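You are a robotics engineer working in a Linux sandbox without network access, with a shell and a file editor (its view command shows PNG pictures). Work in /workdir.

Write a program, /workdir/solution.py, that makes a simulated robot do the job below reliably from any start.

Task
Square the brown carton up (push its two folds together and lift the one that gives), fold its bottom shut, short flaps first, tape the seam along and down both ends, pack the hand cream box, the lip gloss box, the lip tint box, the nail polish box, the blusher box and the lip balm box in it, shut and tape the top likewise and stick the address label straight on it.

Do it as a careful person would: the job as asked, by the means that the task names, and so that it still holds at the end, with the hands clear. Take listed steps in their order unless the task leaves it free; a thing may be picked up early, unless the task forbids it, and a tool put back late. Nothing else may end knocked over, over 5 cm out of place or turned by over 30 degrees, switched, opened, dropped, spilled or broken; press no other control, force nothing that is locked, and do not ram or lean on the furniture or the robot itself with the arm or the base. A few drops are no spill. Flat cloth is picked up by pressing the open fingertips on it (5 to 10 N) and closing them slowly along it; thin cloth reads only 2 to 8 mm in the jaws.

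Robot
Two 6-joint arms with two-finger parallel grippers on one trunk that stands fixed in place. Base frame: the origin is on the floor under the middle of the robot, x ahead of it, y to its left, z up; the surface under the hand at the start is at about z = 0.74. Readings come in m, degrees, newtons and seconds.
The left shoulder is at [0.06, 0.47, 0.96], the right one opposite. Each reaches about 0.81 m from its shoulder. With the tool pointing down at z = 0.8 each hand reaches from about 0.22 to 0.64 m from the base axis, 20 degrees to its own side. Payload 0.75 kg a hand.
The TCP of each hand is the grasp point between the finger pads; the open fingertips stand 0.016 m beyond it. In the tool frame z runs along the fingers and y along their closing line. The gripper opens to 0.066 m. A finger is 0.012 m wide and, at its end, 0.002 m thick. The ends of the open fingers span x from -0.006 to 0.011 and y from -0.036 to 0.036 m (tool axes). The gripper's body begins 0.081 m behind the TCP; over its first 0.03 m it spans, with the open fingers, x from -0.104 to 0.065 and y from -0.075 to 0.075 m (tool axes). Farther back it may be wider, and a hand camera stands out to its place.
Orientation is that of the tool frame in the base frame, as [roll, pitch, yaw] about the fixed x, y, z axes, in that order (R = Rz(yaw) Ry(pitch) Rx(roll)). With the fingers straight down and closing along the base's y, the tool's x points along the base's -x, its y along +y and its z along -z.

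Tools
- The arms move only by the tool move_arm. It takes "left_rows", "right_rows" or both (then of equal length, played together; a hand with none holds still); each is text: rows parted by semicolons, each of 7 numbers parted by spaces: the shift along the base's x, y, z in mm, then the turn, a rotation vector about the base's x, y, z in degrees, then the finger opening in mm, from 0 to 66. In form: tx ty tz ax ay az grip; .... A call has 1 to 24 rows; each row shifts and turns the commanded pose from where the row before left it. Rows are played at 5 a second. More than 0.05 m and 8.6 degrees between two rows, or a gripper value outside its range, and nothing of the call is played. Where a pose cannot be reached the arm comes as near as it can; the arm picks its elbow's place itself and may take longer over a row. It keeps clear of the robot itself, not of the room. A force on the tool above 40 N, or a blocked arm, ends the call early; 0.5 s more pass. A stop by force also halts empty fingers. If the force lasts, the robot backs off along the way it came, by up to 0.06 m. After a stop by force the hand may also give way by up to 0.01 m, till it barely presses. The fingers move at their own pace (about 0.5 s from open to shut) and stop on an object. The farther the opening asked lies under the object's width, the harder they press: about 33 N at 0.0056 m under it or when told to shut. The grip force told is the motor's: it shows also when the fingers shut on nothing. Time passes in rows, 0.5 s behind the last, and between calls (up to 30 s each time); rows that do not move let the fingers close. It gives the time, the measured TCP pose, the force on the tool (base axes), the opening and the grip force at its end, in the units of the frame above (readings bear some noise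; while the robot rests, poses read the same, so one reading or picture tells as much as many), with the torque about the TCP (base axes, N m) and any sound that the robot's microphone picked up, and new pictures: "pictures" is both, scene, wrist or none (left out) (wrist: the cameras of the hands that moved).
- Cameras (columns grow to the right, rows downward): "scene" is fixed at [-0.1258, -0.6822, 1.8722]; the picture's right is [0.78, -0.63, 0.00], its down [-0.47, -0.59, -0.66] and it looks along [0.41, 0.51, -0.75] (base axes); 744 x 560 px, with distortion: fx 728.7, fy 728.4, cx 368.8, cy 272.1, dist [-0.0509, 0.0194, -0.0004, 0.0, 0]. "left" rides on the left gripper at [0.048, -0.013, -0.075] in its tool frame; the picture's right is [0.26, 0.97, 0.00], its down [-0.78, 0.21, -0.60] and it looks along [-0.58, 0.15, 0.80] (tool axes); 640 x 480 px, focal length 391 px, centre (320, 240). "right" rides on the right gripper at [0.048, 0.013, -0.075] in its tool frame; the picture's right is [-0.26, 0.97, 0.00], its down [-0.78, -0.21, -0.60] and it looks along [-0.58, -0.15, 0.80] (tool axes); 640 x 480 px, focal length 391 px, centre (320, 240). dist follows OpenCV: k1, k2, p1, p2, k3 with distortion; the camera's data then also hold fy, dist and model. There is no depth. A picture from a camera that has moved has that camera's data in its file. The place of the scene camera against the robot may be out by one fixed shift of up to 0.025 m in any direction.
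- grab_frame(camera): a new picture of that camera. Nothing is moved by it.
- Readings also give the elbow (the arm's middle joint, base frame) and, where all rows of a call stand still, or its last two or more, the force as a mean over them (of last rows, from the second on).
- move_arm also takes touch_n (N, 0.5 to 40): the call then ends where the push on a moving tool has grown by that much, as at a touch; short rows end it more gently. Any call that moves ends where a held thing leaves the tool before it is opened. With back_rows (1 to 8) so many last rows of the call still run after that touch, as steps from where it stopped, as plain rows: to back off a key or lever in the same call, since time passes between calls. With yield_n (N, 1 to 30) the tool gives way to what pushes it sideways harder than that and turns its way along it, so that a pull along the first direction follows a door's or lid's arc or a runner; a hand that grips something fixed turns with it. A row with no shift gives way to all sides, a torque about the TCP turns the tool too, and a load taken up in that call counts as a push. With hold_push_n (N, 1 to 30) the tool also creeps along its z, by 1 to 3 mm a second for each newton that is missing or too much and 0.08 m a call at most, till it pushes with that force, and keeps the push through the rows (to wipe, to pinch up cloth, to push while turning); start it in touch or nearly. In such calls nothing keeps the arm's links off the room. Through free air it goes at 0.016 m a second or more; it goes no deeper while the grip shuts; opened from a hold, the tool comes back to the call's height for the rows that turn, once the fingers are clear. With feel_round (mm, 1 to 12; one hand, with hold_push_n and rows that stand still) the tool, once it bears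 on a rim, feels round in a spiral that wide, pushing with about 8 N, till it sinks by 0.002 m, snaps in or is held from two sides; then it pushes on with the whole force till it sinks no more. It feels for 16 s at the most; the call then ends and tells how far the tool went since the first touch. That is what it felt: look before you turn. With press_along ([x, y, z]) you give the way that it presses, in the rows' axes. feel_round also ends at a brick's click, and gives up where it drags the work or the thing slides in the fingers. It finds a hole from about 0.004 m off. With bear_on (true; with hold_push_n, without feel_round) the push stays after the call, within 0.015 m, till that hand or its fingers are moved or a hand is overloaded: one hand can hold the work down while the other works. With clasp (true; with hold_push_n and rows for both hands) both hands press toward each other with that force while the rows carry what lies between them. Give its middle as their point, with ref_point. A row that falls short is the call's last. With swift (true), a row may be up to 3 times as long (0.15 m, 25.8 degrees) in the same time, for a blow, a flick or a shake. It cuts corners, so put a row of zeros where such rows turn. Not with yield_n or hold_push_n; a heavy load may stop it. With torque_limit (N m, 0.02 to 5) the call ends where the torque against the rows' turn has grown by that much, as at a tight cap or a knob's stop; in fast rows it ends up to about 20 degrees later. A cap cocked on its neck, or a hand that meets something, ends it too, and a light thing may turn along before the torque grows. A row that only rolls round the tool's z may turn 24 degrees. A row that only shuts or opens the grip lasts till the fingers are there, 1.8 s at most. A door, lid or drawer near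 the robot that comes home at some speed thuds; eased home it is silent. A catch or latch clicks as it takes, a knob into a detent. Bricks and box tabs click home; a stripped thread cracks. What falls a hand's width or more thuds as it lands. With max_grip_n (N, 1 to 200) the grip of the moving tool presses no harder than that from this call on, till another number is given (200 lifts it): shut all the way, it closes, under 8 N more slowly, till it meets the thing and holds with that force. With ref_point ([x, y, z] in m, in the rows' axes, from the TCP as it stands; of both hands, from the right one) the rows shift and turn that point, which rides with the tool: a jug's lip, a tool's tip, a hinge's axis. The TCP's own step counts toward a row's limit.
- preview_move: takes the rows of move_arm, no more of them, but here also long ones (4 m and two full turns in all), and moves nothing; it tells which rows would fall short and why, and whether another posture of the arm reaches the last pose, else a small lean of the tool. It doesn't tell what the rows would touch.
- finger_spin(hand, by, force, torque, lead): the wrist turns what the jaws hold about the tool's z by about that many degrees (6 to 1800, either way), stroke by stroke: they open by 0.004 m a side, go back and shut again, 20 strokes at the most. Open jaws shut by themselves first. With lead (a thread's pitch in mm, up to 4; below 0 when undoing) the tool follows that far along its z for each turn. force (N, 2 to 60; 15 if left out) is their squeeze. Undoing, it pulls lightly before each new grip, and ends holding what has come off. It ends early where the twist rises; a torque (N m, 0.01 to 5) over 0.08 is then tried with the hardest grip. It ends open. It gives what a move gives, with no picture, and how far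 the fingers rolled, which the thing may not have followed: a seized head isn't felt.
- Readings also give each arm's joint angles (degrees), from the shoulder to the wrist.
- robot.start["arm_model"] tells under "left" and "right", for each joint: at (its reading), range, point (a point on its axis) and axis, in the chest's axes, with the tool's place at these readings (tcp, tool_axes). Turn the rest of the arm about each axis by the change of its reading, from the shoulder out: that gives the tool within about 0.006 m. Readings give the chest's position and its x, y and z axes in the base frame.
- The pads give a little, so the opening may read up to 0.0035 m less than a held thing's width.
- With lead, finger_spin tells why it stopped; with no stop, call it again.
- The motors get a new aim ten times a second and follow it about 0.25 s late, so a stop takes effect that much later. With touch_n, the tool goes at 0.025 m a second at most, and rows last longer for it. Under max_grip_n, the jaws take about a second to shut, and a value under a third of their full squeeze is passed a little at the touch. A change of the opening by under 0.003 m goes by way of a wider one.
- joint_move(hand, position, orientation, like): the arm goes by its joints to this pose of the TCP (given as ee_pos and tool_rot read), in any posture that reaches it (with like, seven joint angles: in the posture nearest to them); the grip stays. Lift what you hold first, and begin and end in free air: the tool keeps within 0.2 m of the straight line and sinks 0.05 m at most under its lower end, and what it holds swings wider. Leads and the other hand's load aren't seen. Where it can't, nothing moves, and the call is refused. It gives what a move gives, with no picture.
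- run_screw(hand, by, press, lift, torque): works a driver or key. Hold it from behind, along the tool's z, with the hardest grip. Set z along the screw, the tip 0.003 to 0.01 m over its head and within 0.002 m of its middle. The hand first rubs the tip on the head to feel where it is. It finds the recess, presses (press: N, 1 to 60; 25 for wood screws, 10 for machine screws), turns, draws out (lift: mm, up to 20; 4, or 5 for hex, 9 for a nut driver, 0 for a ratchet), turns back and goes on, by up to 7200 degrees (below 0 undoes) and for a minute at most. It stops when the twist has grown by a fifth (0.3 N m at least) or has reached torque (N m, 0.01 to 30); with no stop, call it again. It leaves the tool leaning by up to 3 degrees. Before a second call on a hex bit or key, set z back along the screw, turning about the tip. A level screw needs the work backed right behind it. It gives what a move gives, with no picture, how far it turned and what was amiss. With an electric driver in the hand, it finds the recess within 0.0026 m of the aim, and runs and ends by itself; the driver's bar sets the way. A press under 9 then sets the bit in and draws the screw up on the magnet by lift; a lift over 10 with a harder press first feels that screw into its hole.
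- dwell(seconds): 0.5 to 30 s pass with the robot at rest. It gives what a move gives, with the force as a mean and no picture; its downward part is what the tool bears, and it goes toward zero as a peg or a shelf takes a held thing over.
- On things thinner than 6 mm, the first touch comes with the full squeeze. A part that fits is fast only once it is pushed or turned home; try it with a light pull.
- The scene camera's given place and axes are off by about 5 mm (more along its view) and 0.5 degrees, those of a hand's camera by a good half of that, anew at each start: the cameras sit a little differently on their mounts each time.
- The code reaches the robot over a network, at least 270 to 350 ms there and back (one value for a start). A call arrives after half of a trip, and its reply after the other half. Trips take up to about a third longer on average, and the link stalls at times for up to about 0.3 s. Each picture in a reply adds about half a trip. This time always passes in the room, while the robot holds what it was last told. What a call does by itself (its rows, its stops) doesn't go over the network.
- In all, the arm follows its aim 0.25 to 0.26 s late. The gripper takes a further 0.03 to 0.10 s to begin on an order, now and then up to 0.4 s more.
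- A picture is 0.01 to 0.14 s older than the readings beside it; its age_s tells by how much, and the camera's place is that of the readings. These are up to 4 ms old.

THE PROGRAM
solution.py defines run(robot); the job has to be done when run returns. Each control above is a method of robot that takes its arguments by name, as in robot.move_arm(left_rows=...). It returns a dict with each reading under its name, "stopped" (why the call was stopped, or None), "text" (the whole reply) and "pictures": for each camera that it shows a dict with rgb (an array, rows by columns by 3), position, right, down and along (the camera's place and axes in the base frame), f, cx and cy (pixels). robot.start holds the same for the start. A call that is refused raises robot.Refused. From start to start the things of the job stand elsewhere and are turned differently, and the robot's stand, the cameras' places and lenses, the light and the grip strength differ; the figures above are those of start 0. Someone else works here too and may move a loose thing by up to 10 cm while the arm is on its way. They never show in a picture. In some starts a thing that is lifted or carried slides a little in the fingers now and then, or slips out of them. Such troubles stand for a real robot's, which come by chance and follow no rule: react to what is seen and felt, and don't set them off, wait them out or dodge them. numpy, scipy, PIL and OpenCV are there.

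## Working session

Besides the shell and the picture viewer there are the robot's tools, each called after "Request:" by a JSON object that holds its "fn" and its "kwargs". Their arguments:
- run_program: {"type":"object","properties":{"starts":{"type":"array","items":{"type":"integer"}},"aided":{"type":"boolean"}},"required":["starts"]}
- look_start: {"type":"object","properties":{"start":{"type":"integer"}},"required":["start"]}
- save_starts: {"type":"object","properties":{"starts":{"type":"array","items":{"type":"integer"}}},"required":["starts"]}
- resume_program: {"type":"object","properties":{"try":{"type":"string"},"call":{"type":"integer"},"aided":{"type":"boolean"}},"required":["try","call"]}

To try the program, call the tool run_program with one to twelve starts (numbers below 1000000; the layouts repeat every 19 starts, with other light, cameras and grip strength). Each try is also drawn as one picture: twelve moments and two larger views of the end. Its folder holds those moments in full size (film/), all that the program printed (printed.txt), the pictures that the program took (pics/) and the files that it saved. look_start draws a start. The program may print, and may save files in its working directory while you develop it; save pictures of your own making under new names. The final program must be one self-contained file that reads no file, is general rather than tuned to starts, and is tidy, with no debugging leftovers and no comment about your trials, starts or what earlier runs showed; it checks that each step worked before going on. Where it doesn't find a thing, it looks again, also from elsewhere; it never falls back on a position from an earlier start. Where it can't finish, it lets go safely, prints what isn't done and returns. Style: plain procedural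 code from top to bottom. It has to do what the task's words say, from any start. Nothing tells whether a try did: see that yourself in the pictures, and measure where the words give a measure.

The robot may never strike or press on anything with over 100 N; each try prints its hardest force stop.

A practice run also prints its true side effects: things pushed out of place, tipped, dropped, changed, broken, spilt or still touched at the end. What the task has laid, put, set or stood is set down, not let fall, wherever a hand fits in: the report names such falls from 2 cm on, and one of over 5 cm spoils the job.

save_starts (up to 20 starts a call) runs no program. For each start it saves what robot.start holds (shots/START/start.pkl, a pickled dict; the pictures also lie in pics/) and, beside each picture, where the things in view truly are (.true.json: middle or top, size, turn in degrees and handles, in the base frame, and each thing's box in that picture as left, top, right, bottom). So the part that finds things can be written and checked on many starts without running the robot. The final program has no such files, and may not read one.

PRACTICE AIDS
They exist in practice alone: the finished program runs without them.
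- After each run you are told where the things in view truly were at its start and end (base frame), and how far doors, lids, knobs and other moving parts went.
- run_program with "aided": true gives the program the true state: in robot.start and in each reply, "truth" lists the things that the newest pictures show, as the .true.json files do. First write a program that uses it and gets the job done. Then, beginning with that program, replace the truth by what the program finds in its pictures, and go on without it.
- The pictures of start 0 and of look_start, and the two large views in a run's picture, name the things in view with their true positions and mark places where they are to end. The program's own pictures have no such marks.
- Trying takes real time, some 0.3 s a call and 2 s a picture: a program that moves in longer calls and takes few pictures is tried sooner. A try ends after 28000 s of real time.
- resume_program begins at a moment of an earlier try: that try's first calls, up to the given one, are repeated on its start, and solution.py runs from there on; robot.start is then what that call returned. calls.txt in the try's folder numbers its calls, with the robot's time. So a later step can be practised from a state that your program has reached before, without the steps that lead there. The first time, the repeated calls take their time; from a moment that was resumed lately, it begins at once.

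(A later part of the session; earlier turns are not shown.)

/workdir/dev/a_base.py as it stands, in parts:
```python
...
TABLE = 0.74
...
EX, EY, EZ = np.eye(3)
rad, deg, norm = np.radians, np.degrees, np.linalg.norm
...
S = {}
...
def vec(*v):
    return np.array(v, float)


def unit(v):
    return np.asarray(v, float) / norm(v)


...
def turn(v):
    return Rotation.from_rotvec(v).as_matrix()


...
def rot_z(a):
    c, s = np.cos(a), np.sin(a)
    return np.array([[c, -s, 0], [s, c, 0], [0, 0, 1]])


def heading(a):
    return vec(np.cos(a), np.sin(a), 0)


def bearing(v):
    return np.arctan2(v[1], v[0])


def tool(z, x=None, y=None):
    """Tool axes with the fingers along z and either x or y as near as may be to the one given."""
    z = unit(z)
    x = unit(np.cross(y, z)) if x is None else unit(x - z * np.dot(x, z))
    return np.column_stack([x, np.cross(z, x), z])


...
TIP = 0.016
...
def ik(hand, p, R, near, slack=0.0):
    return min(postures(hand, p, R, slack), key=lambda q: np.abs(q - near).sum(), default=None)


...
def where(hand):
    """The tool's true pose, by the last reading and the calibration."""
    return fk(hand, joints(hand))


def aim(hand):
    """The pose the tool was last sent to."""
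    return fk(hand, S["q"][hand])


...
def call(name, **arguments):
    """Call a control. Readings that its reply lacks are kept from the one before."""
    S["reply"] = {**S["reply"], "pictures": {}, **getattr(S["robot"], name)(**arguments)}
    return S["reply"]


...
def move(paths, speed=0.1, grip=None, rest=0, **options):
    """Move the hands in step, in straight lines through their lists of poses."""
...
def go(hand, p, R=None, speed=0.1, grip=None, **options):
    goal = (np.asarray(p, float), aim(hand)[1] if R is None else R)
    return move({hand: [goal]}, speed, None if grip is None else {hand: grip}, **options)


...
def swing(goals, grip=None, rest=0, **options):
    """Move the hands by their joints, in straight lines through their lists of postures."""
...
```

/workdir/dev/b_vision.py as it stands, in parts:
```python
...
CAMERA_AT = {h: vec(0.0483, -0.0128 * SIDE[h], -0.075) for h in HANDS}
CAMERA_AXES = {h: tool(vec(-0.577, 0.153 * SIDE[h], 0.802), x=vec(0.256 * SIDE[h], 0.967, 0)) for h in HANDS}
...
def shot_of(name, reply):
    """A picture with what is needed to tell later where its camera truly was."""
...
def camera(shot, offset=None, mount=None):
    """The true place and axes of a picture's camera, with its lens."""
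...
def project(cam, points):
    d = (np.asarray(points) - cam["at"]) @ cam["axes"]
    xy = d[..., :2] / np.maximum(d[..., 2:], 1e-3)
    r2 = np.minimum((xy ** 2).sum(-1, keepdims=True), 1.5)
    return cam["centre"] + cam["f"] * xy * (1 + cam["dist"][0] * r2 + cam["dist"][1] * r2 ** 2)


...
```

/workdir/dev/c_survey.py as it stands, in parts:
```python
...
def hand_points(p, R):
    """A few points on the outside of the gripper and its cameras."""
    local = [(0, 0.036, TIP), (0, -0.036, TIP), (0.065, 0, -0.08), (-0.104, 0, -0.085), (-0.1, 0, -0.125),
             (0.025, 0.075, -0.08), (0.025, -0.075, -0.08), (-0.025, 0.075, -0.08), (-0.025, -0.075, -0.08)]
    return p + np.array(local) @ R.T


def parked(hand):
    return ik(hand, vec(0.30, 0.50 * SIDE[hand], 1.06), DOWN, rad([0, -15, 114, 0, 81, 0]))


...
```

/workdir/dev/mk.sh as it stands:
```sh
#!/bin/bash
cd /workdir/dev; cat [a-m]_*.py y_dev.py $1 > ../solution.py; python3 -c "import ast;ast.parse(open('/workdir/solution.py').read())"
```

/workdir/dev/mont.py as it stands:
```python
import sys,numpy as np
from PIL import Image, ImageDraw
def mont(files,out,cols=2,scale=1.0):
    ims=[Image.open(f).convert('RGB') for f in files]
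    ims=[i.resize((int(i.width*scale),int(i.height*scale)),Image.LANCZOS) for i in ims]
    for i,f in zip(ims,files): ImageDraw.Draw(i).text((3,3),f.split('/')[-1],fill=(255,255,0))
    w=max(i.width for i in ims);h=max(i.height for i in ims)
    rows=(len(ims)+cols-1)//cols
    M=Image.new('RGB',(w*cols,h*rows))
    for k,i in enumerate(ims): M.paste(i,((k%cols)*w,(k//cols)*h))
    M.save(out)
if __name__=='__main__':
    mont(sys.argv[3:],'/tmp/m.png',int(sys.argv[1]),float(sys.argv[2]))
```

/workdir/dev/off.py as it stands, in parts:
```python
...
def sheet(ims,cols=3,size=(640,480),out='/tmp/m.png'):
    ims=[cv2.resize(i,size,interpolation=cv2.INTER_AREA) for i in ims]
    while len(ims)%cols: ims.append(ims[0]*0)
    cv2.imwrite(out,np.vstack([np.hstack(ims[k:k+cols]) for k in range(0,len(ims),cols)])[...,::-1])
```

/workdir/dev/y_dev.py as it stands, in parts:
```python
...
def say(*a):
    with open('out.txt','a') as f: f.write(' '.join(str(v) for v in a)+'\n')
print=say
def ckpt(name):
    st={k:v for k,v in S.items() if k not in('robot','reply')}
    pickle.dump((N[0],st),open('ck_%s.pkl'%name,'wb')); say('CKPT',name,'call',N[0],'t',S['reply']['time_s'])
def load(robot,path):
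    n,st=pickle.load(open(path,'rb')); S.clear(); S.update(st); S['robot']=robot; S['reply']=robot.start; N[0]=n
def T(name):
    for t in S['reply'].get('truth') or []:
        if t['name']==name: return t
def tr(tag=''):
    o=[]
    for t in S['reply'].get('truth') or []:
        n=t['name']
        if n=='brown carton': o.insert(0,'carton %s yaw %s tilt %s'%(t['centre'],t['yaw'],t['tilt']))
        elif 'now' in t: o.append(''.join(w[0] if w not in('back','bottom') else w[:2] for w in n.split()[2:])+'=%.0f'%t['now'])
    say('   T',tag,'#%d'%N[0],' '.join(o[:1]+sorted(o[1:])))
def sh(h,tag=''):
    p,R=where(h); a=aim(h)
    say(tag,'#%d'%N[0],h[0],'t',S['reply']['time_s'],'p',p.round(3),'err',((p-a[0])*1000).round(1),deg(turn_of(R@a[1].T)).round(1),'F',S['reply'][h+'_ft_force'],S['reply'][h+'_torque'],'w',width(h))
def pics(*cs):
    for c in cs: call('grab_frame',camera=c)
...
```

```bash
cd /workdir/runs/009_start11; cat out.txt
```

```text
resumed /workdir/runs/007_start11/ck_cal.pkl
 #18 l t 58.5 p [0.477 0.234 0.757] err [ 1.3 -0.8  2.5] [-0.3 -0.4 -0.1] F [0.5, 0.7, 6.8] [0.14, 0.35, -0.14] w 0.066
 #18 r t 58.5 p [ 0.468 -0.151  0.758] err [-0.5  0.9  2.6] [ 0.2 -0.1  0.2] F [-0.2, -1.0, 7.1] [-0.33, 0.12, 0.06] w 0.0658
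   T  #18 lw=2 babof=0 batf=0 baw=178 ftf=0 lbof=0 ltf=0
 #19 l t 60.6 p [0.482 0.227 0.757] err [ 7.2 12.   2.4] [ 0.2 -0.2  0.7] F [-8.8, 8.9, 5.2] [0.04, 0.0, -0.09] w 0.066
 #19 r t 60.6 p [ 0.474 -0.134  0.758] err [ 5.4 -9.2  2.3] [-0.2 -0.1 -0.3] F [-14.7, -15.1, 7.1] [0.22, -0.26, -0.02] w 0.0657
   T  #19 lw=2 babof=0 batf=0 baw=178 ftf=0 lbof=0 ltf=0
   T  #20 lw=2 babof=0 batf=0 baw=178 ftf=0 lbof=0 ltf=0
 #21 l t 64.0 p [0.483 0.226 0.757] err [15.  21.4  2.5] [ 0.2 -0.6  1. ] F [10.2, 4.3, 5.9] [0.13, 0.6, -0.37] w 0.0657
 #21 r t 64.0 p [ 0.474 -0.133  0.78 ] err [ 11.8 -18.4  -5.3] [-1.1 -0.  -0.1] F [0.6, -7.1, -7.2] [0.26, -0.26, 0.11] w 0.0663
   T  #21 rw=2 batf=0 baw=178 ftf=0 lbof=0 ltf=0 lw=2
 #22 l t 65.6 p [0.482 0.226 0.757] err [21.6 31.3  3.1] [ 0.7 -1.3  1.2] F [10.3, 6.0, 3.5] [0.14, 0.53, -0.39] w 0.0654
 #22 r t 65.6 p [ 0.473 -0.133  0.784] err [ 17.7 -28.3  -6.2] [-1.6 -0.  -0.3] F [0.4, -9.9, -6.8] [0.29, -0.33, 0.25] w 0.0663
   T  #22 rw=2 batf=0 baw=178 ftf=0 lbof=0 ltf=0 lw=2
 #23 l t 67.4 p [0.482 0.227 0.758] err [28.4 41.3  3.3] [ 0.9 -1.6  1.7] F [13.6, 9.5, 0.4] [0.19, 0.54, -0.48] w 0.0653
 #23 r t 67.4 p [ 0.473 -0.133  0.788] err [ 24.3 -38.1  -7.5] [-2.2 -0.  -0.2] F [1.9, -13.6, -6.3] [0.31, -0.19, 0.39] w 0.0663
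   T  #23 rw=2 batf=0 baw=178 ftf=0 lbof=0 ltf=0 lw=2
 #24 l t 69.1 p [0.481 0.227 0.758] err [35.  51.8  3.2] [ 1.1 -1.9  2. ] F [12.3, 14.0, 3.4] [0.19, 0.63, -0.59] w 0.0653
 #24 r t 69.1 p [ 0.474 -0.132  0.792] err [ 31.9 -47.4  -8. ] [-2.8 -0.1 -0.1] F [-1.9, -20.4, -5.2] [0.26, -0.16, 0.59] w 0.0663
   T  #24 rw=2 batf=0 baw=178 ftf=0 lbof=0 ltf=0 lw=2
[25] stopped in row 3 (left hand): the arm was blocked (hand on something outside); the commanded pose is now the measured one
 #25 l t 70.9 p [0.481 0.227 0.758] err [0. 0. 0.] [0. 0. 0.] F [-2.1, 1.2, -0.6] [-0.05, -0.23, -0.02] w 0.0661
 #25 r t 70.9 p [ 0.475 -0.131  0.796] err [0. 0. 0.] [0. 0. 0.] F [-2.4, -0.1, 1.1] [0.0, -0.21, 0.05] w 0.0663
   T  #25 lw=2 batf=0 baw=178 ftf=0 lbof=0 ltf=0 rw=2
CKPT half call 25 t 70.9
 #26 l t 72.8 p [0.481 0.227 0.758] err [0.1 0.  0.1] [ 0. -0.  0.] F [-2.8, 1.4, 0.0] [-0.07, -0.27, 0.02] w 0.0661
 #26 r t 72.8 p [ 0.479 -0.127  0.864] err [4.6 4.2 7.2] [ 0.9 -1.  -0. ] F [0.2, -0.1, -7.0] [0.27, -0.18, -0.02] w 0.0663
   T  #26 lw=2 baw=178 fbof=0 ftf=0 lbof=0 ltf=0 rw=2
   T right off #27 lw=2 fbof=0 ftf=0 lbof=0 ltf=0
   T later #28 lw=2 fbof=0 ftf=0 lbof=0 ltf=0
CKPT end call 28 t 79.7
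```

```bash
cd /workdir/dev
cat > x4.py <<'E'
RESUME=('007_start11','cal')
def tip_pose(point,R,local=(0.002,0,TIP)):
    return point-R@np.array(local),R
def main():
    x,y,yaw=S['flat']; o=vec(x,y,TABLE); X=heading(yaw); Y=heading(yaw+np.pi/2)
    def L(b,z,t=3):
        t=rad(t); return tip_pose(o+X*-0.01+EZ*z+Y*b,tool(Y*np.sin(t)-EZ*np.cos(t),x=-Y),(-0.005,0,TIP))
    def Rr(a,z,t=25,b=0):
        t=rad(t); return tip_pose(o+X*a+EZ*z+Y*b,tool(-X*np.sin(t)-EZ*np.cos(t),y=-X),(0.002,-0.033,TIP))
    qs={'left':[ik('left',*L(-0.135,0.1),parked('left'))],'right':[ik('right',*Rr(0.255,0.12),parked('right'))]}
    swing(qs)
    move({'left':[L(-0.135,0.02)],'right':[Rr(0.255,0.02)]},0.1)
    move({'left':[L(-0.135,0.009)],'right':[Rr(0.255,0.001)]},0.03,pictures='both'); sh('left');sh('right');tr()
    move({'left':[L(-0.110,0.009)]},0.02,pictures='wrist'); sh('left');tr()
    move({'left':[L(-0.110,-0.004)]},0.02,pictures='wrist'); sh('left');tr()
    move({'right':[Rr(0.228,0.001)]},0.03,pictures='both'); sh('left');sh('right');tr()
    def arc(a,t=25):
        a=rad(a); return Rr(0.1-0.012+0.14*np.cos(a)+0.006*np.sin(a),0.003+0.14*np.sin(a)-0.008*np.cos(a),t)
    for a in (8,15,22,30):
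        move({'right':[arc(a)]},0.03); sh('left');sh('right');tr()
    pics('left','right','scene')
    ckpt('half')
    p,R=aim('right'); go('right',p+0.05*X,pictures='both'); tr('right off')
    call('dwell',seconds=3); tr('later')
E
./mk.sh x4.py
```

```text
(no output)
```

Request:
{"fn": "resume_program", "kwargs": {"try": "007_start11", "call": 15, "aided": true}}

```text
start 11: the program ran to its end; ended at 79 s after 15 calls; force stops 0; side effects: pc carton front bottom is still touched; picture: runs/010_start11/film.png
truly, at the start (base frame, m): brown carton middle [0.466, 0.104, 0.742], turned -91.0 degrees; hand cream box middle [0.587, 0.385, 0.762], turned -92.0 degrees; brown carton inside top [0.424, 0.105, 0.813], turned -91.0 degrees; lip gloss box middle [0.589, 0.46, 0.758], turned -92.0 degrees; lip tint box middle [0.445, 0.313, 0.759], turned -92.0 degrees; nail polish box middle [0.585, 0.31, 0.762], turned -92.0 degrees; blusher box middle [0.447, 0.388, 0.757], turned -92.0 degrees; lip balm box middle [0.449, 0.463, 0.758], turned -92.0 degrees; address label middle [0.441, -0.398, 0.82], turned -84.0 degrees; brown carton back bottom flap middle [0.379, -0.034, 0.751], turned to 0.0 degrees (shut 90.0, open 0.0); brown carton front bottom flap middle [0.382, 0.106, 0.742], turned to 0.0 degrees (shut 90.0, open 0.0); brown carton right bottom flap middle [0.382, -0.064, 0.744], turned to -0.0 degrees (shut 90.0, open 0.0); brown carton left bottom flap middle [0.387, 0.136, 0.748], turned to 0.0 degrees (shut 90.0, open 0.0); brown carton back wall middle [0.463, -0.036, 0.751], turned to 178.0 degrees (shut 90.0, open 0.0); brown carton right wall middle [0.462, -0.067, 0.744], turned to 2.0 degrees (shut 90.0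, open 0.0); brown carton left wall middle [0.467, 0.134, 0.748], turned to 2.0 degrees (shut 90.0, open 0.0)
truly, at the end (base frame, m): brown carton middle [0.474, 0.104, 0.742], turned -91.0 degrees; hand cream box middle [0.587, 0.385, 0.762], turned -92.0 degrees; brown carton inside top [0.431, 0.105, 0.814], turned -91.0 degrees; lip gloss box middle [0.589, 0.46, 0.758], turned -92.0 degrees; lip tint box middle [0.445, 0.313, 0.759], turned -92.0 degrees; nail polish box middle [0.585, 0.31, 0.762], turned -92.0 degrees; blusher box middle [0.447, 0.388, 0.757], turned -92.0 degrees; lip balm box middle [0.449, 0.463, 0.758], turned -92.0 degrees; address label middle [0.441, -0.398, 0.82], turned -84.0 degrees; brown carton front bottom flap middle [0.39, 0.106, 0.742], turned to -0.1 degrees (shut 90.0, open 0.0); brown carton left bottom flap middle [0.394, 0.136, 0.748], turned to 0.4 degrees (shut 90.0, open 0.0); brown carton right wall middle [0.47, -0.066, 0.744], turned to 2.0 degrees (shut 90.0, open 0.0); brown carton left wall middle [0.474, 0.134, 0.748], turned to 2.0 degrees (shut 90.0, open 0.0); brown carton back wall middle [0.471, -0.036, 0.751], turned to 178.0 degrees (shut 90.0, open 0.0); red tape gun middle [0.461, -0.254, 0.774], turned 4.0 degrees; brown carton right bottom flap middle [0.39, -0.064, 0.744], turned to -0.0 degrees (shut 90.0, open 0.0)
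truly, parts that move: brown carton back bottom flap turns from 90 (shut) to 0 (open) degrees: 0 at the start, 0 to 0 on the way, 0 at the end; brown carton front bottom flap turns from 90 (shut) to 0 (open) degrees: 0 at the start, -0.1 to 0 on the way, -0.1 at the end; brown carton right bottom flap turns from 90 (shut) to 0 (open) degrees: -0 at the start, -0 to -0 on the way, -0 at the end; brown carton left bottom flap turns from 90 (shut) to 0 (open) degrees: 0 at the start, 0 to 0.4 on the way, 0.4 at the end; brown carton back wall turns from 90 (shut) to 0 (open) degrees: 178 at the start, 178 to 178 on the way, 178 at the end; brown carton right wall turns from 90 (shut) to 0 (open) degrees: 2 at the start, 2 to 2 on the way, 2 at the end; brown carton left wall turns from 90 (shut) to 0 (open) degrees: 2 at the start, 2 to 2 on the way, 2 at the end; brown carton right top flap turns from 90 (shut) to 0 (open) degrees: -0 at the start, -0 to -0 on the way, -0 at the end
```

```bash
cd /workdir/runs/010_start11; cat out.txt; python3 ../../dev/mont.py 3 0.7 p018_[lr]* p019* p020* p021_r* p026* p027* p028* p029_r*
```

```text
resumed /workdir/runs/007_start11/ck_cal.pkl
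 #18 l t 58.5 p [0.333 0.122 0.764] err [ 0.  -0.2 -0.2] [-0. -0. -0.] F [0.8, -0.3, 4.0] [0.18, 0.21, 0.01] w 0.066
 #18 r t 58.5 p [ 0.47  -0.113  0.785] err [-0.7 10.  15.1] [ 1.  -1.6  1.1] F [-8.9, -4.0, 19.5] [-1.35, -0.22, 0.03] w 0.065
   T  #18 carton [0.466, 0.104, 0.742] yaw -91.0 tilt 0 babof=0 batf=0 baw=178 fbof=0 lbof=0 rtf=-0 rw=2
 #19 l t 61.4 p [0.357 0.119 0.766] err [-0.3 -1.8  1.7] [ 0.1 -0.3 -0. ] F [-7.8, 7.9, 3.4] [-0.25, -0.16, 0.03] w 0.066
   T  #19 carton [0.47, 0.104, 0.742] yaw -92.0 tilt 0 babof=0 batf=0 baw=178 fbof=0 lbof=0 rtf=-0 rw=2
 #20 l t 63.3 p [0.36  0.117 0.759] err [ 2.  -4.1  7.7] [-0.5 -0.4 -0.2] F [-6.1, 6.7, 13.4] [0.64, 0.22, 0.09] w 0.066
   T  #20 carton [0.473, 0.103, 0.742] yaw -92.0 tilt 0 babof=0 batf=0 baw=178 fbof=-0 lbof=0 rtf=-0 rw=2
 #21 l t 65.3 p [0.359 0.117 0.759] err [ 1.9 -4.5  7.7] [-0.6 -0.4  0.6] F [-5.6, 4.5, 16.0] [0.62, 0.02, 0.15] w 0.066
 #21 r t 65.3 p [ 0.48  -0.099  0.782] err [ 8.5 -3.2 12.4] [ 0.7 -0.7 -1.2] F [-14.1, -11.3, 14.0] [-0.3, -0.14, -0.28] w 0.0659
   T  #21 carton [0.473, 0.105, 0.742] yaw -91.0 tilt 0 babof=0 batf=0 baw=178 fbof=-0 lbof=0 lw=2 rtf=-0
 #22 l t 67.2 p [0.359 0.117 0.759] err [ 1.9 -4.6  7.8] [-0.6 -0.4  0.6] F [-6.1, 5.7, 16.2] [0.57, 0.03, 0.19] w 0.066
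 #22 r t 67.2 p [ 0.475 -0.094  0.783] err [3.1 1.2 0.3] [ 0.2 -0.4  0.1] F [7.8, 4.8, -6.8] [0.11, -0.25, -0.17] w 0.066
   T  #22 carton [0.473, 0.105, 0.742] yaw -91.0 tilt 0 babof=0 batf=0 baw=178 fbof=-0 lbof=0 lw=2 rtf=-0
 #23 l t 68.6 p [0.359 0.117 0.759] err [ 1.7 -4.5  7.8] [-0.6 -0.4  0.6] F [-5.5, 4.4, 15.4] [0.59, 0.08, 0.17] w 0.066
 #23 r t 68.6 p [ 0.472 -0.093  0.798] err [ 1.  -0.2 -2.2] [0.  0.2 0. ] F [0.5, 0.0, -7.6] [0.17, -0.22, -0.16] w 0.066
   T  #23 carton [0.473, 0.105, 0.742] yaw -91.0 tilt 0 babof=0 batf=0 baw=178 fbof=-0 lbof=0 lw=2 rtf=-0
 #24 l t 70.1 p [0.359 0.117 0.759] err [ 1.8 -4.6  7.8] [-0.6 -0.4  0.6] F [-5.3, 4.8, 15.1] [0.63, 0.08, 0.16] w 0.066
 #24 r t 70.1 p [ 0.472 -0.088  0.814] err [ 0.7 -0.  -2.2] [-0.2 -0.1  0.1] F [-1.2, -0.1, -8.0] [0.2, -0.22, -0.13] w 0.066
   T  #24 carton [0.473, 0.105, 0.742] yaw -91.0 tilt 0 babof=0 batf=0 baw=178 fbof=-0 lbof=0 lw=2 rtf=-0
 #25 l t 71.8 p [0.359 0.117 0.759] err [ 1.9 -4.6  7.8] [-0.7 -0.4  0.6] F [-5.3, 4.1, 14.0] [0.66, 0.09, 0.17] w 0.066
 #25 r t 71.8 p [ 0.473 -0.08   0.833] err [ 1.3 -0.2 -1.9] [-0.  0.  0.] F [0.4, -0.6, -7.7] [0.18, -0.17, -0.12] w 0.066
   T  #25 carton [0.473, 0.104, 0.742] yaw -91.0 tilt 0 babof=0 batf=0 baw=178 fbof=-0 lbof=0 lw=2 rtf=-0
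CKPT half call 28 t 71.8
   T right off #29 carton [0.473, 0.104, 0.742] yaw -91.0 tilt 0 baw=178 fbof=-0 lbof=0 lw=2 rbof=-0 rw=2
   T later #30 carton [0.474, 0.104, 0.742] yaw -91.0 tilt 0 baw=178 fbof=-0 lbof=0 lw=2 rbof=-0 rw=2
CKPT end call 30 t 79.1
```

View /tmp/m.png

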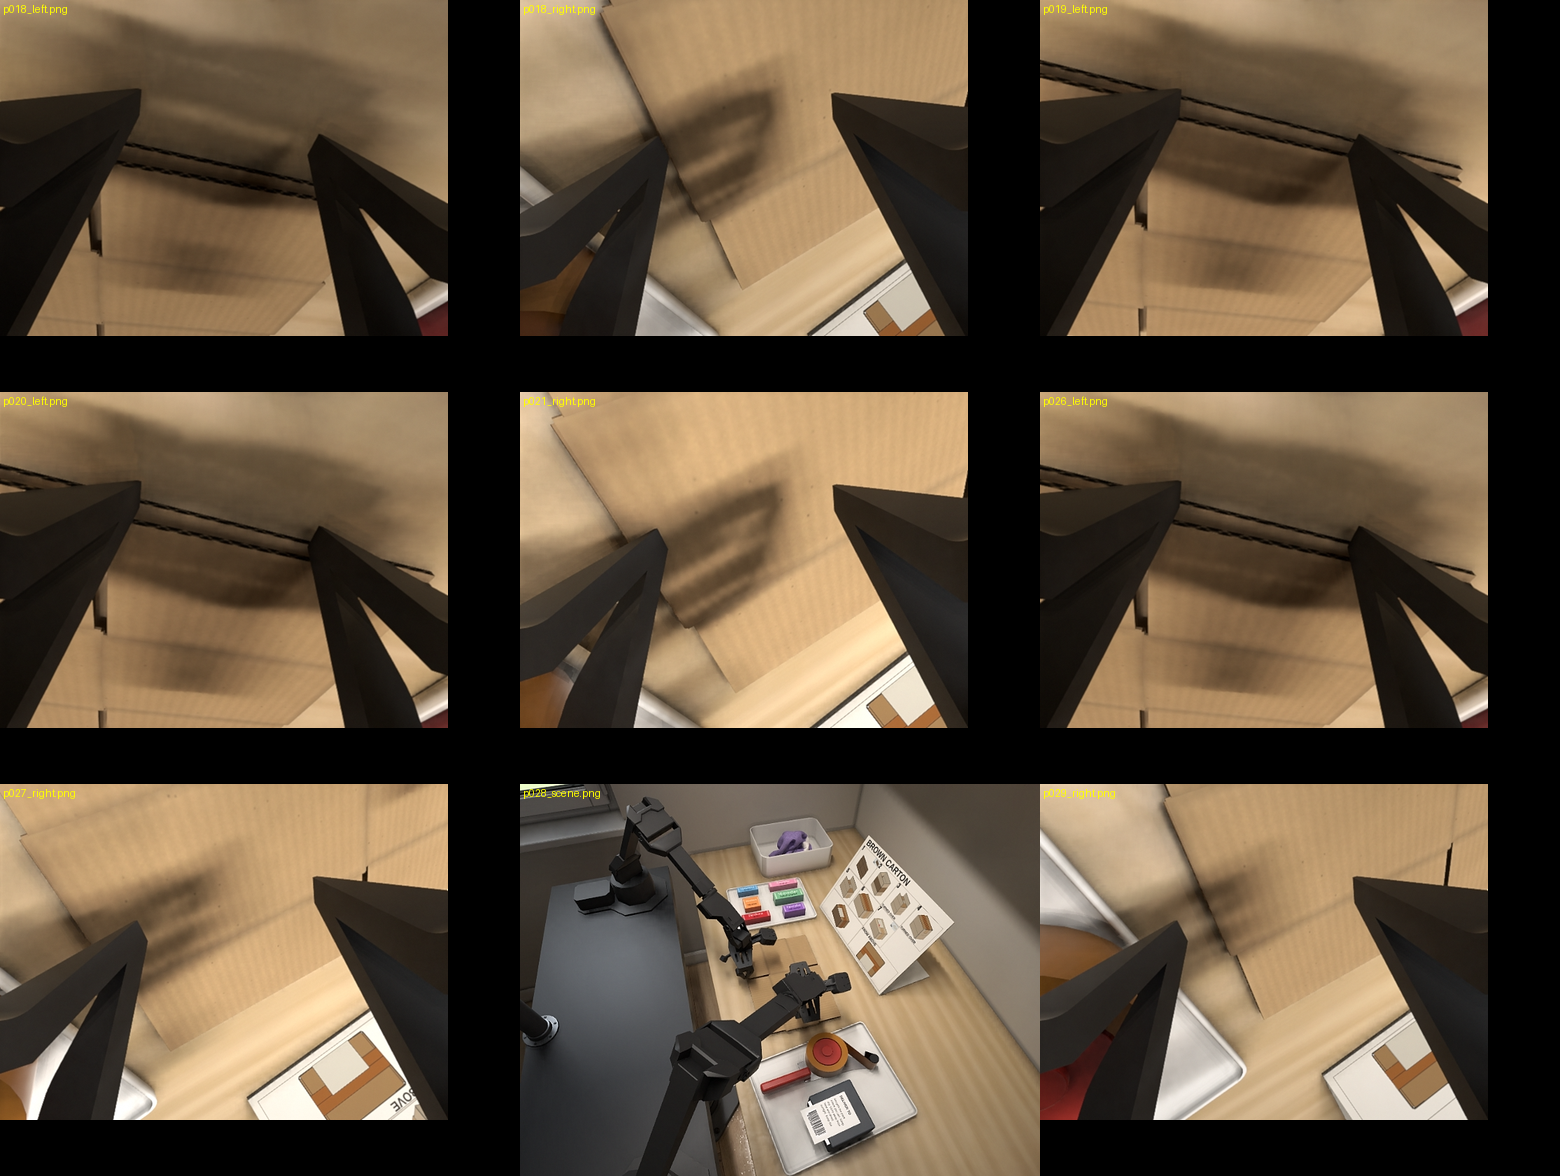

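```bash
cd /workdir/dev; cat > x5.py <<'E'
RESUME=('010_start11','end')
def tip_pose(point,R,local=(0.002,0,TIP)):
    return point-R@np.array(local),R
def main():
    x,y,yaw=S['flat']; o=vec(x+0.007,y,TABLE); X=heading(yaw); Y=heading(yaw+np.pi/2)
    def Rr(a,z,t=10,b=-0.01):
        t=rad(t); return tip_pose(o+X*a+EZ*z+Y*b,tool(-X*np.sin(t)-EZ*np.cos(t),x=X),(-0.004,0,TIP))
    move({'right':[Rr(0.255,0.08),Rr(0.255,0.02)]},0.15)
    move({'right':[Rr(0.255,0.001)]},0.03,pictures='both'); sh('left');sh('right');tr()
    move({'right':[Rr(0.222,0.001)]},0.03); sh('left');sh('right');tr()
    def arc(a,t):
        a=rad(a); return Rr(0.1-0.018+0.14*np.cos(a)+0.006*np.sin(a),0.003+0.14*np.sin(a)-0.008*np.cos(a),t)
    for a,t in ((8,10),(15,15),(22,22),(30,30)):
        move({'right':[arc(a,t)]},0.03); sh('left');sh('right');tr()
    pics('left','right','scene')
    ckpt('half')
    p,R=aim('right'); go('right',p+0.06*X,pictures='both'); tr('right off')
    call('dwell',seconds=3); tr('later')
E
./mk.sh x5.py
```

```text
(no output)
```

Request:
{"fn": "resume_program", "kwargs": {"try": "010_start11", "call": 30, "aided": true}}

```text
start 11: the program ran to its end; ended at 101 s after 12 calls; force stops 0; side effects: none; picture: runs/011_start11/film.png
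truly, at the start (base frame, m): brown carton middle [0.466, 0.104, 0.742], turned -91.0 degrees; hand cream box middle [0.587, 0.385, 0.762], turned -92.0 degrees; brown carton inside top [0.424, 0.105, 0.813], turned -91.0 degrees; lip gloss box middle [0.589, 0.46, 0.758], turned -92.0 degrees; lip tint box middle [0.445, 0.313, 0.759], turned -92.0 degrees; nail polish box middle [0.585, 0.31, 0.762], turned -92.0 degrees; blusher box middle [0.447, 0.388, 0.757], turned -92.0 degrees; lip balm box middle [0.449, 0.463, 0.758], turned -92.0 degrees; address label middle [0.441, -0.398, 0.82], turned -84.0 degrees; brown carton back bottom flap middle [0.379, -0.034, 0.751], turned to 0.0 degrees (shut 90.0, open 0.0); brown carton front bottom flap middle [0.382, 0.106, 0.742], turned to 0.0 degrees (shut 90.0, open 0.0); brown carton right bottom flap middle [0.382, -0.064, 0.744], turned to -0.0 degrees (shut 90.0, open 0.0); brown carton left bottom flap middle [0.387, 0.136, 0.748], turned to 0.0 degrees (shut 90.0, open 0.0); brown carton back wall middle [0.463, -0.036, 0.751], turned to 178.0 degrees (shut 90.0, open 0.0); brown carton right wall middle [0.462, -0.067, 0.744], turned to 2.0 degrees (shut 90.0, open 0.0); brown carton left wall middle [0.467, 0.134, 0.748], turned to 2.0 degrees (shut 90.0, open 0.0)
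truly, at the end (base frame, m): brown carton middle [0.487, 0.129, 0.742], turned -88.0 degrees; hand cream box middle [0.587, 0.385, 0.762], turned -92.0 degrees; brown carton inside top [0.445, 0.127, 0.814], turned -88.0 degrees; lip gloss box middle [0.589, 0.46, 0.758], turned -92.0 degrees; lip tint box middle [0.445, 0.313, 0.759], turned -92.0 degrees; nail polish box middle [0.585, 0.31, 0.762], turned -92.0 degrees; blusher box middle [0.447, 0.388, 0.757], turned -92.0 degrees; lip balm box middle [0.449, 0.463, 0.758], turned -92.0 degrees; address label middle [0.441, -0.398, 0.82], turned -84.0 degrees; brown carton front bottom flap middle [0.403, 0.125, 0.742], turned to -0.0 degrees (shut 90.0, open 0.0); brown carton left bottom flap middle [0.406, 0.156, 0.748], turned to 0.4 degrees (shut 90.0, open 0.0); red tape gun middle [0.461, -0.254, 0.774], turned 4.0 degrees; brown carton back bottom flap middle [0.409, -0.014, 0.75], turned to 0.6 degrees (shut 90.0, open 0.0); brown carton left wall middle [0.486, 0.159, 0.748], turned to 2.0 degrees (shut 90.0, open 0.0); brown carton right bottom flap middle [0.414, -0.044, 0.744], turned to -0.2 degrees (shut 90.0, open 0.0); brown carton right wall middle [0.494, -0.041, 0.744], turned to 2.0 degrees (shut 90.0, open 0.0)
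truly, parts that move: brown carton back bottom flap turns from 90 (shut) to 0 (open) degrees: 0 at the start, 0 to 0.6 on the way, 0.6 at the end; brown carton front bottom flap turns from 90 (shut) to 0 (open) degrees: 0 at the start, -1.9 to 0 on the way, -0 at the end; brown carton right bottom flap turns from 90 (shut) to 0 (open) degrees: -0 at the start, -0.2 to -0 on the way, -0.2 at the end; brown carton left bottom flap turns from 90 (shut) to 0 (open) degrees: 0 at the start, 0 to 2.4 on the way, 0.4 at the end; brown carton back wall turns from 90 (shut) to 0 (open) degrees: 178 at the start, 174.9 to 178 on the way, 178 at the end; brown carton right wall turns from 90 (shut) to 0 (open) degrees: 2 at the start, 2 to 5.1 on the way, 2 at the end; brown carton left wall turns from 90 (shut) to 0 (open) degrees: 2 at the start, 2 to 5.1 on the way, 2 at the end; brown carton right top flap turns from 90 (shut) to 0 (open) degrees: -0 at the start, -0 to -0 on the way, -0 at the end
```

```bash
cd /workdir/runs/011_start11; cat out.txt; python3 ../../dev/mont.py 3 0.7 p0*.png
```

```text
resumed /workdir/runs/010_start11/ck_end.pkl
 #32 l t 84.6 p [0.36  0.116 0.76 ] err [ 2.3 -5.1  7.9] [-0.7 -0.5  0.6] F [-4.6, 4.1, 14.4] [0.63, 0.18, 0.21] w 0.066
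 #32 r t 84.6 p [ 0.464 -0.15   0.758] err [-1.6  2.   1.5] [-0.  -0.3  0.5] F [-3.6, -3.2, 6.9] [-0.23, 0.08, 0.07] w 0.0661
   T  #32 fbof=-0 babof=0 baw=178 lbof=0 lw=2 rbof=-0 rw=2
 #33 l t 87.1 p [0.362 0.117 0.76 ] err [ 4.2 -4.4  7.9] [-0.8 -0.6  0.7] F [-3.3, 4.4, 14.2] [0.58, 0.13, 0.15] w 0.066
 #33 r t 87.1 p [ 0.479 -0.136  0.758] err [ 12.9 -16.4   2.2] [-0.6 -0.7  0. ] F [-11.4, -15.4, 6.1] [0.25, -0.11, 0.21] w 0.0662
   T  #33 fbof=-0 babof=0 baw=178 lbof=0 lw=2 rbof=-0 rw=2
 #34 l t 88.6 p [0.362 0.117 0.76 ] err [ 4.3 -4.4  7.9] [-0.8 -0.6  0.7] F [-4.1, 4.1, 14.0] [0.49, -0.01, 0.13] w 0.066
 #34 r t 88.6 p [ 0.479 -0.136  0.766] err [ 13.1 -16.8  -4. ] [-0.9 -0.3 -0.6] F [3.1, -4.7, -8.7] [0.26, -0.29, 0.08] w 0.0657
   T  #34 fbof=-0 babof=0 baw=175 lbof=0 lw=5 rbof=-0 rw=5
 #35 l t 90.0 p [0.361 0.117 0.76 ] err [ 3.6 -4.4  7.8] [-0.7 -0.6  0.6] F [-4.4, 3.6, 14.2] [0.52, -0.14, 0.17] w 0.066
 #35 r t 90.0 p [ 0.476 -0.135  0.778] err [ 10.4 -17.2  -8.2] [-1.2 -0.1 -0.4] F [16.3, 4.6, -8.8] [-0.33, 0.07, 0.27] w 0.0657
   T  #35 fbof=-2 babof=0 baw=175 lbof=2 lw=5 rbof=-0 rw=5
 #36 l t 91.7 p [0.361 0.117 0.758] err [ 3.1 -4.2  5.9] [-0.6 -0.5  0.6] F [-2.9, 3.2, 10.6] [0.36, 0.05, 0.14] w 0.066
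 #36 r t 91.7 p [ 0.478 -0.131  0.795] err [ 12.1 -16.8  -5.9] [-0.9 -0.3 -0.7] F [15.3, 3.6, -6.4] [-0.29, 0.16, 0.35] w 0.0657
   T  #36 fbof=-2 babof=0 baw=178 lbof=2 lw=2 rbof=-0 rw=2
 #37 l t 93.5 p [0.361 0.118 0.757] err [ 3.1 -3.6  5.2] [-0.6 -0.4  0.4] F [-3.8, 3.3, 10.0] [0.37, 0.13, 0.08] w 0.066
 #37 r t 93.5 p [ 0.467 -0.109  0.816] err [ 1.3 -0.4 -2.2] [-0.2  0.1  0. ] F [12.1, 7.6, -5.8] [-0.09, 0.09, 0.14] w 0.066
   T  #37 fbof=-0 babof=1 baw=178 lbof=0 lw=2 rbof=-0 rw=2
CKPT half call 40 t 93.5
   T right off #41 carton [0.487, 0.129, 0.742] yaw -88.0 tilt 0 babof=1 fbof=-0 lbof=0 lw=2 rbof=-0 rw=2
   T later #42 carton [0.487, 0.129, 0.742] yaw -88.0 tilt 0 babof=1 fbof=-0 lbof=0 lw=2 rbof=-0 rw=2
CKPT end call 42 t 100.9
```

View /tmp/m.png

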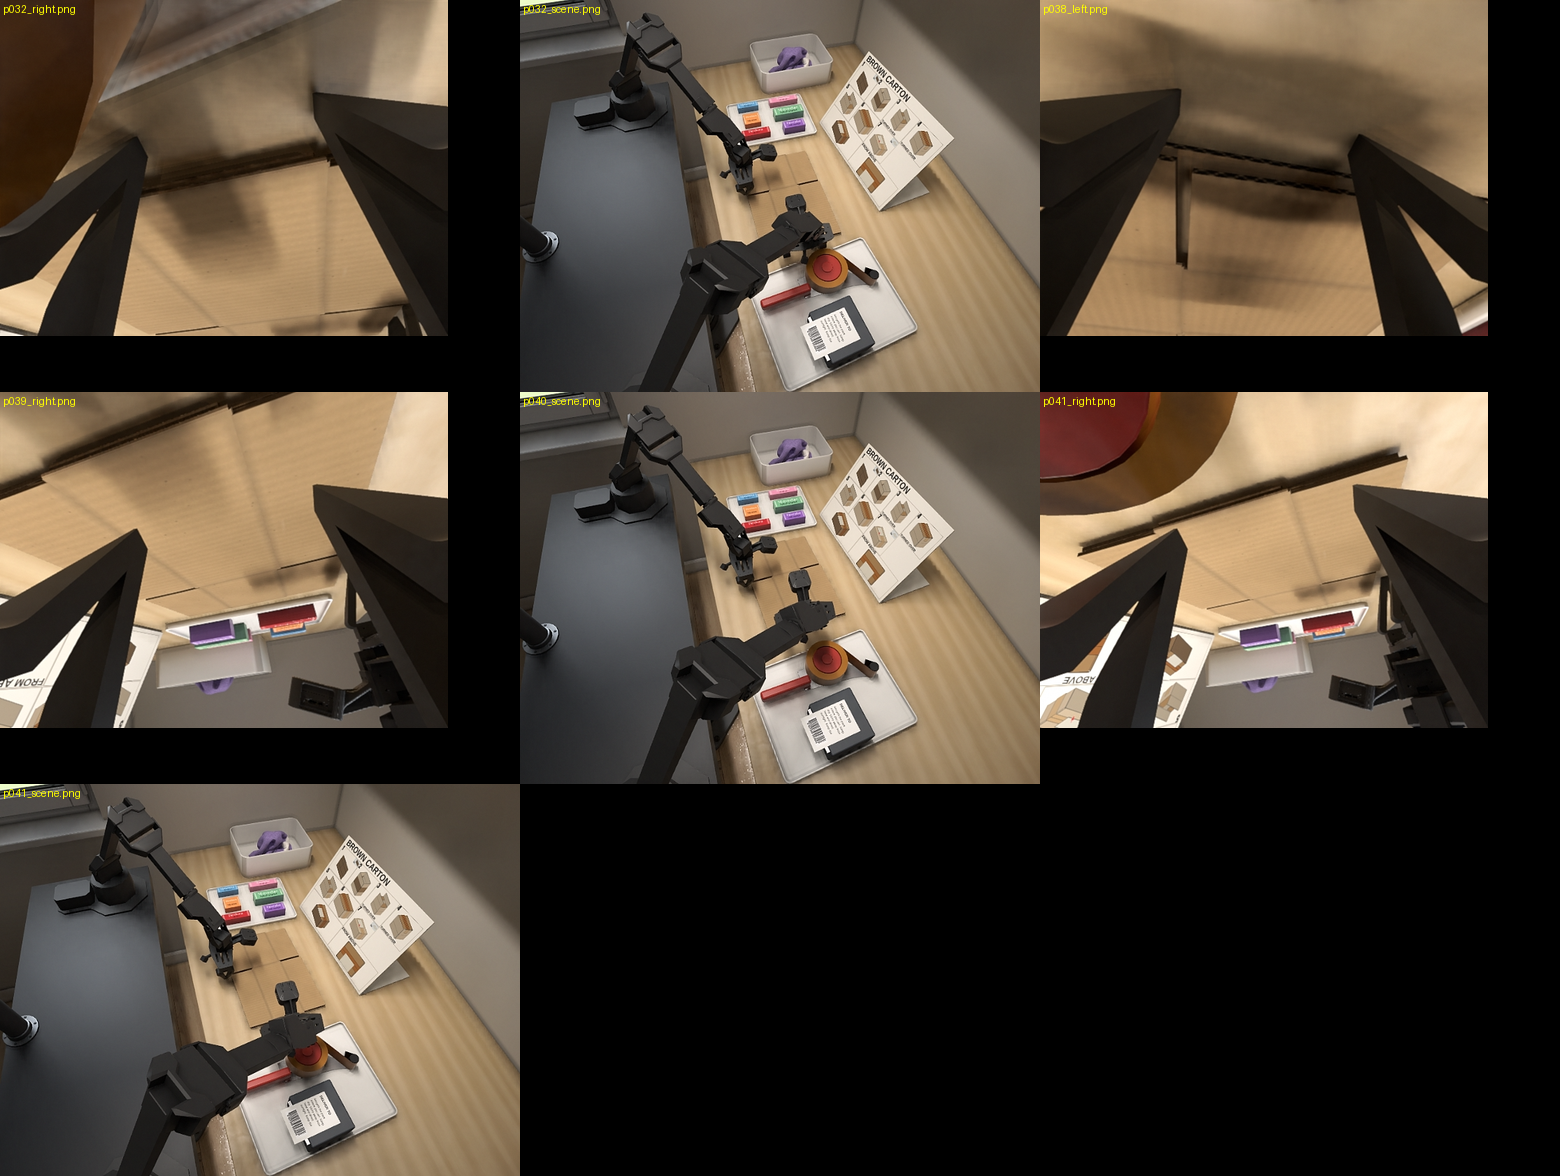

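```bash
cd /workdir/dev; cat > x6.py <<'E'
RESUME=('007_start11','cal')
def main():
    P=vec(0.40,0.20,0.90)
    def Lq(a): return ik('left',P,tool(-EZ,x=heading(rad(a))),parked('left'))
    eye=vec(0.36,-0.06,0.965); tgt=P+vec(0,0,0.065)
    along=unit(tgt-eye)
    best=None
    for roll in range(0,360,15):
        Rc=tool(along,y=-EZ)@rot_z(rad(roll)); R=Rc@turn(-0.1*EX)@CAMERA_AXES['right'].T
        p=eye-R@CAMERA_AT['right']; q=ik('right',p,R,parked('right'))
        if q is not None and hand_points(p,R)[:,2].min()>0.86:
            c=np.abs(q-parked('right')).sum()
            if best is None or c<best[0]: best=(c,q,roll)
    say(best)
    b=deg(bearing(eye-tgt))
    swing({'left':[Lq(b-90)],'right':[best[1]]},rest=2); pics('right')
    for a,g in ((b-90,0.0),(b-135,0.066),(b-180,0.066),(b-180,0.0)):
        swing({'left':[Lq(a)]},grip={'left':g},rest=4); pics('right')
E
./mk.sh x6.py
```

```text
(no output)
```

Request:
{"fn": "resume_program", "kwargs": {"try": "007_start11", "call": 15}}

```text
start 11: the program ran to its end; ended at 72 s after 11 calls; force stops 0; side effects: none; picture: runs/012_start11/film.png
truly, at the start (base frame, m): brown carton middle [0.466, 0.104, 0.742], turned -91.0 degrees; hand cream box middle [0.587, 0.385, 0.762], turned -92.0 degrees; brown carton inside top [0.424, 0.105, 0.813], turned -91.0 degrees; lip gloss box middle [0.589, 0.46, 0.758], turned -92.0 degrees; lip tint box middle [0.445, 0.313, 0.759], turned -92.0 degrees; nail polish box middle [0.585, 0.31, 0.762], turned -92.0 degrees; blusher box middle [0.447, 0.388, 0.757], turned -92.0 degrees; lip balm box middle [0.449, 0.463, 0.758], turned -92.0 degrees; address label middle [0.441, -0.398, 0.82], turned -84.0 degrees; brown carton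 back bottom flap middle [0.379, -0.034, 0.751], turned to 0.0 degrees (shut 90.0, open 0.0); brown carton front bottom flap middle [0.382, 0.106, 0.742], turned to 0.0 degrees (shut 90.0, open 0.0); brown carton right bottom flap middle [0.382, -0.064, 0.744], turned to -0.0 degrees (shut 90.0, open 0.0); brown carton left bottom flap middle [0.387, 0.136, 0.748], turned to 0.0 degrees (shut 90.0, open 0.0); brown carton back wall middle [0.463, -0.036, 0.751], turned to 178.0 degrees (shut 90.0, open 0.0); brown carton right wall middle [0.462, -0.067, 0.744], turned to 2.0 degrees (shut 90.0, open 0.0); brown carton left wall middle [0.467, 0.134, 0.748], turned to 2.0 degrees (shut 90.0, open 0.0)
truly, at the end (base frame, m): hand cream box middle [0.587, 0.385, 0.762], turned -92.0 degrees; brown carton inside top [0.424, 0.105, 0.813], turned -91.0 degrees; lip gloss box middle [0.589, 0.46, 0.758], turned -92.0 degrees; lip tint box middle [0.445, 0.313, 0.759], turned -92.0 degrees; nail polish box middle [0.585, 0.31, 0.762], turned -92.0 degrees; blusher box middle [0.447, 0.388, 0.757], turned -92.0 degrees; lip balm box middle [0.449, 0.463, 0.758], turned -92.0 degrees; address label middle [0.441, -0.398, 0.82], turned -84.0 degrees; brown carton left bottom flap middle [0.387, 0.136, 0.748], turned to 0.0 degrees (shut 90.0, open 0.0); brown carton left wall middle [0.467, 0.134, 0.748], turned to 2.0 degrees (shut 90.0, open 0.0); brown carton front bottom flap middle [0.382, 0.106, 0.742], turned to 0.0 degrees (shut 90.0, open 0.0); brown carton left top flap middle [0.547, 0.132, 0.748], turned to 0.0 degrees (shut 90.0, open 0.0); brown carton back bottom flap middle [0.379, -0.034, 0.751], turned to 0.0 degrees (shut 90.0, open 0.0); brown carton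 front top flap middle [0.55, 0.101, 0.742], turned to 0.0 degrees (shut 90.0, open 0.0); brown carton right bottom flap middle [0.382, -0.064, 0.744], turned to -0.0 degrees (shut 90.0, open 0.0); brown carton back wall middle [0.463, -0.036, 0.751], turned to 178.0 degrees (shut 90.0, open 0.0)
truly, parts that move: brown carton back bottom flap turns from 90 (shut) to 0 (open) degrees: 0 at the start, 0 to 0 on the way, 0 at the end; brown carton front bottom flap turns from 90 (shut) to 0 (open) degrees: 0 at the start, 0 to 0 on the way, 0 at the end; brown carton right bottom flap turns from 90 (shut) to 0 (open) degrees: -0 at the start, -0 to -0 on the way, -0 at the end; brown carton left bottom flap turns from 90 (shut) to 0 (open) degrees: 0 at the start, 0 to 0 on the way, 0 at the end; brown carton back wall turns from 90 (shut) to 0 (open) degrees: 178 at the start, 178 to 178 on the way, 178 at the end; brown carton right wall turns from 90 (shut) to 0 (open) degrees: 2 at the start, 2 to 2 on the way, 2 at the end; brown carton left wall turns from 90 (shut) to 0 (open) degrees: 2 at the start, 2 to 2 on the way, 2 at the end; brown carton left top flap turns from 90 (shut) to 0 (open) degrees: 0 at the start, 0 to 0 on the way, 0 at the end
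```

```bash
cd /workdir/runs/012_start11; cat out.txt; ls; cat ../../dev/off.py ../../dev/mont.py
```

```text
resumed /workdir/runs/007_start11/ck_cal.pkl
(np.float64(4.814849663592468), array([ 0.9633,  0.3535,  1.7926, -0.9384, -0.1821,  0.0057]), 150)
CKPT end call 26 t 71.7
calls.txt
ck_end.pkl
film
film.png
log.pkl
out.txt
p018_right.png
p020_right.png
p022_right.png
p024_right.png
p026_right.png
pics
printed.txt
solution.py
import pickle,json,time,sys,glob
for f in ('a_base.py','b_vision.py'): exec(open('/workdir/dev/'+f).read())
np.set_printoptions(precision=4,suppress=True,linewidth=200)
class Fake:
    def __init__(s,st): s.start=st
def start(s):
    st=pickle.load(open(f'/workdir/shots/{s}/start.pkl','rb')); begin(Fake(st)); return st
def draw_boxes(shot,boxes,cam=None,col=(0,255,0),im=None):
    cam=cam or camera(shot); im=shot['rgb'].copy() if im is None else im
    i,l,a=edge_samples(boxes[2],0.004); P=on_boxes(boxes,i,l); k=(first_hit(boxes,cam['at'],P)>0.995)&((P-cam['at'])@cam['axes'][:,2]>0.02)
    for u in project(cam,P[k]):
        x,y=int(round(u[0])),int(round(u[1]))
        if 0<=x<im.shape[1] and 0<=y<im.shape[0]: im[y,x]=col
    return im
def sheet(ims,cols=3,size=(640,480),out='/tmp/m.png'):
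    ims=[cv2.resize(i,size,interpolation=cv2.INTER_AREA) for i in ims]
    while len(ims)%cols: ims.append(ims[0]*0)
    cv2.imwrite(out,np.vstack([np.hstack(ims[k:k+cols]) for k in range(0,len(ims),cols)])[...,::-1])
import sys,numpy as np
from PIL import Image, ImageDraw
def mont(files,out,cols=2,scale=1.0):
    ims=[Image.open(f).convert('RGB') for f in files]
    ims=[i.resize((int(i.width*scale),int(i.height*scale)),Image.LANCZOS) for i in ims]
    for i,f in zip(ims,files): ImageDraw.Draw(i).text((3,3),f.split('/')[-1],fill=(255,255,0))
    w=max(i.width for i in ims);h=max(i.height for i in ims)
    rows=(len(ims)+cols-1)//cols
    M=Image.new('RGB',(w*cols,h*rows))
    for k,i in enumerate(ims): M.paste(i,((k%cols)*w,(k//cols)*h))
    M.save(out)
if __name__=='__main__':
    mont(sys.argv[3:],'/tmp/m.png',int(sys.argv[1]),float(sys.argv[2]))
```

```bash
cd /workdir/dev; cat >> off.py <<'E'
def load_run(run):
    """log entries by call number, with a function to rebuild shots"""
    d=glob.glob('/workdir/runs/%s*'%run)[0]; L={e['n']:e for e in pickle.load(open(d+'/log.pkl','rb'))}
    def shot(n,c):
        e=L[n]; S['offset']=e['offset']; S['mount']=e['mount']
        pic=dict(e['pics'][c],rgb=cv2.imread('%s/p%03d_%s.png'%(d,n,c))[...,::-1].copy())
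        S['reply']=dict(e['r'],pictures={c:pic})
        return shot_of(c,S['reply'])
    return L,shot
E
cat > g1.py <<'E'
exec(open('/workdir/dev/off.py').read())
L,shot=load_run('012')
ims=[]
for n,ax in ((18,0),(20,0),(24,1),(26,1)):
    s=shot(n,'right'); cam=camera(s); p,R=where('left')
    u,v=np.meshgrid(np.arange(-0.13,0.13,0.0004),np.arange(-0.22,0.04,0.0004))
    P=p+u[...,None]*R[:,ax]+v[...,None]*R[:,2]
    px=project(cam,P).astype(np.float32)
    im=cv2.remap(s['rgb'],px[...,0],px[...,1],cv2.INTER_CUBIC)
    im=(255*(im/255.)**0.55).astype(np.uint8).copy()
    for a in range(-120,121,20):
        x=int((a/1000+0.13)/0.0004); im[::4,x]=(255,0,0); cv2.putText(im,str(a),(x+1,12),0,0.35,(255,255,0))
    for a in range(-200,41,20):
        y=min(int((a/1000+0.22)/0.0004),649); im[y,::4]=(255,0,0); cv2.putText(im,str(a),(0,y-2),0,0.35,(255,255,0))
    ims.append(im); print(R.T@(cam['at']-p))
sheet(ims,2,(650,650))
E
mv g1.py z_g1.py; python3 z_g1.py
```

```text
[ 0.003  -0.26   -0.0615]
[ 0.0033 -0.2593 -0.0615]
[-0.2587 -0.0027 -0.0626]
[-0.2586 -0.0005 -0.0629]
```

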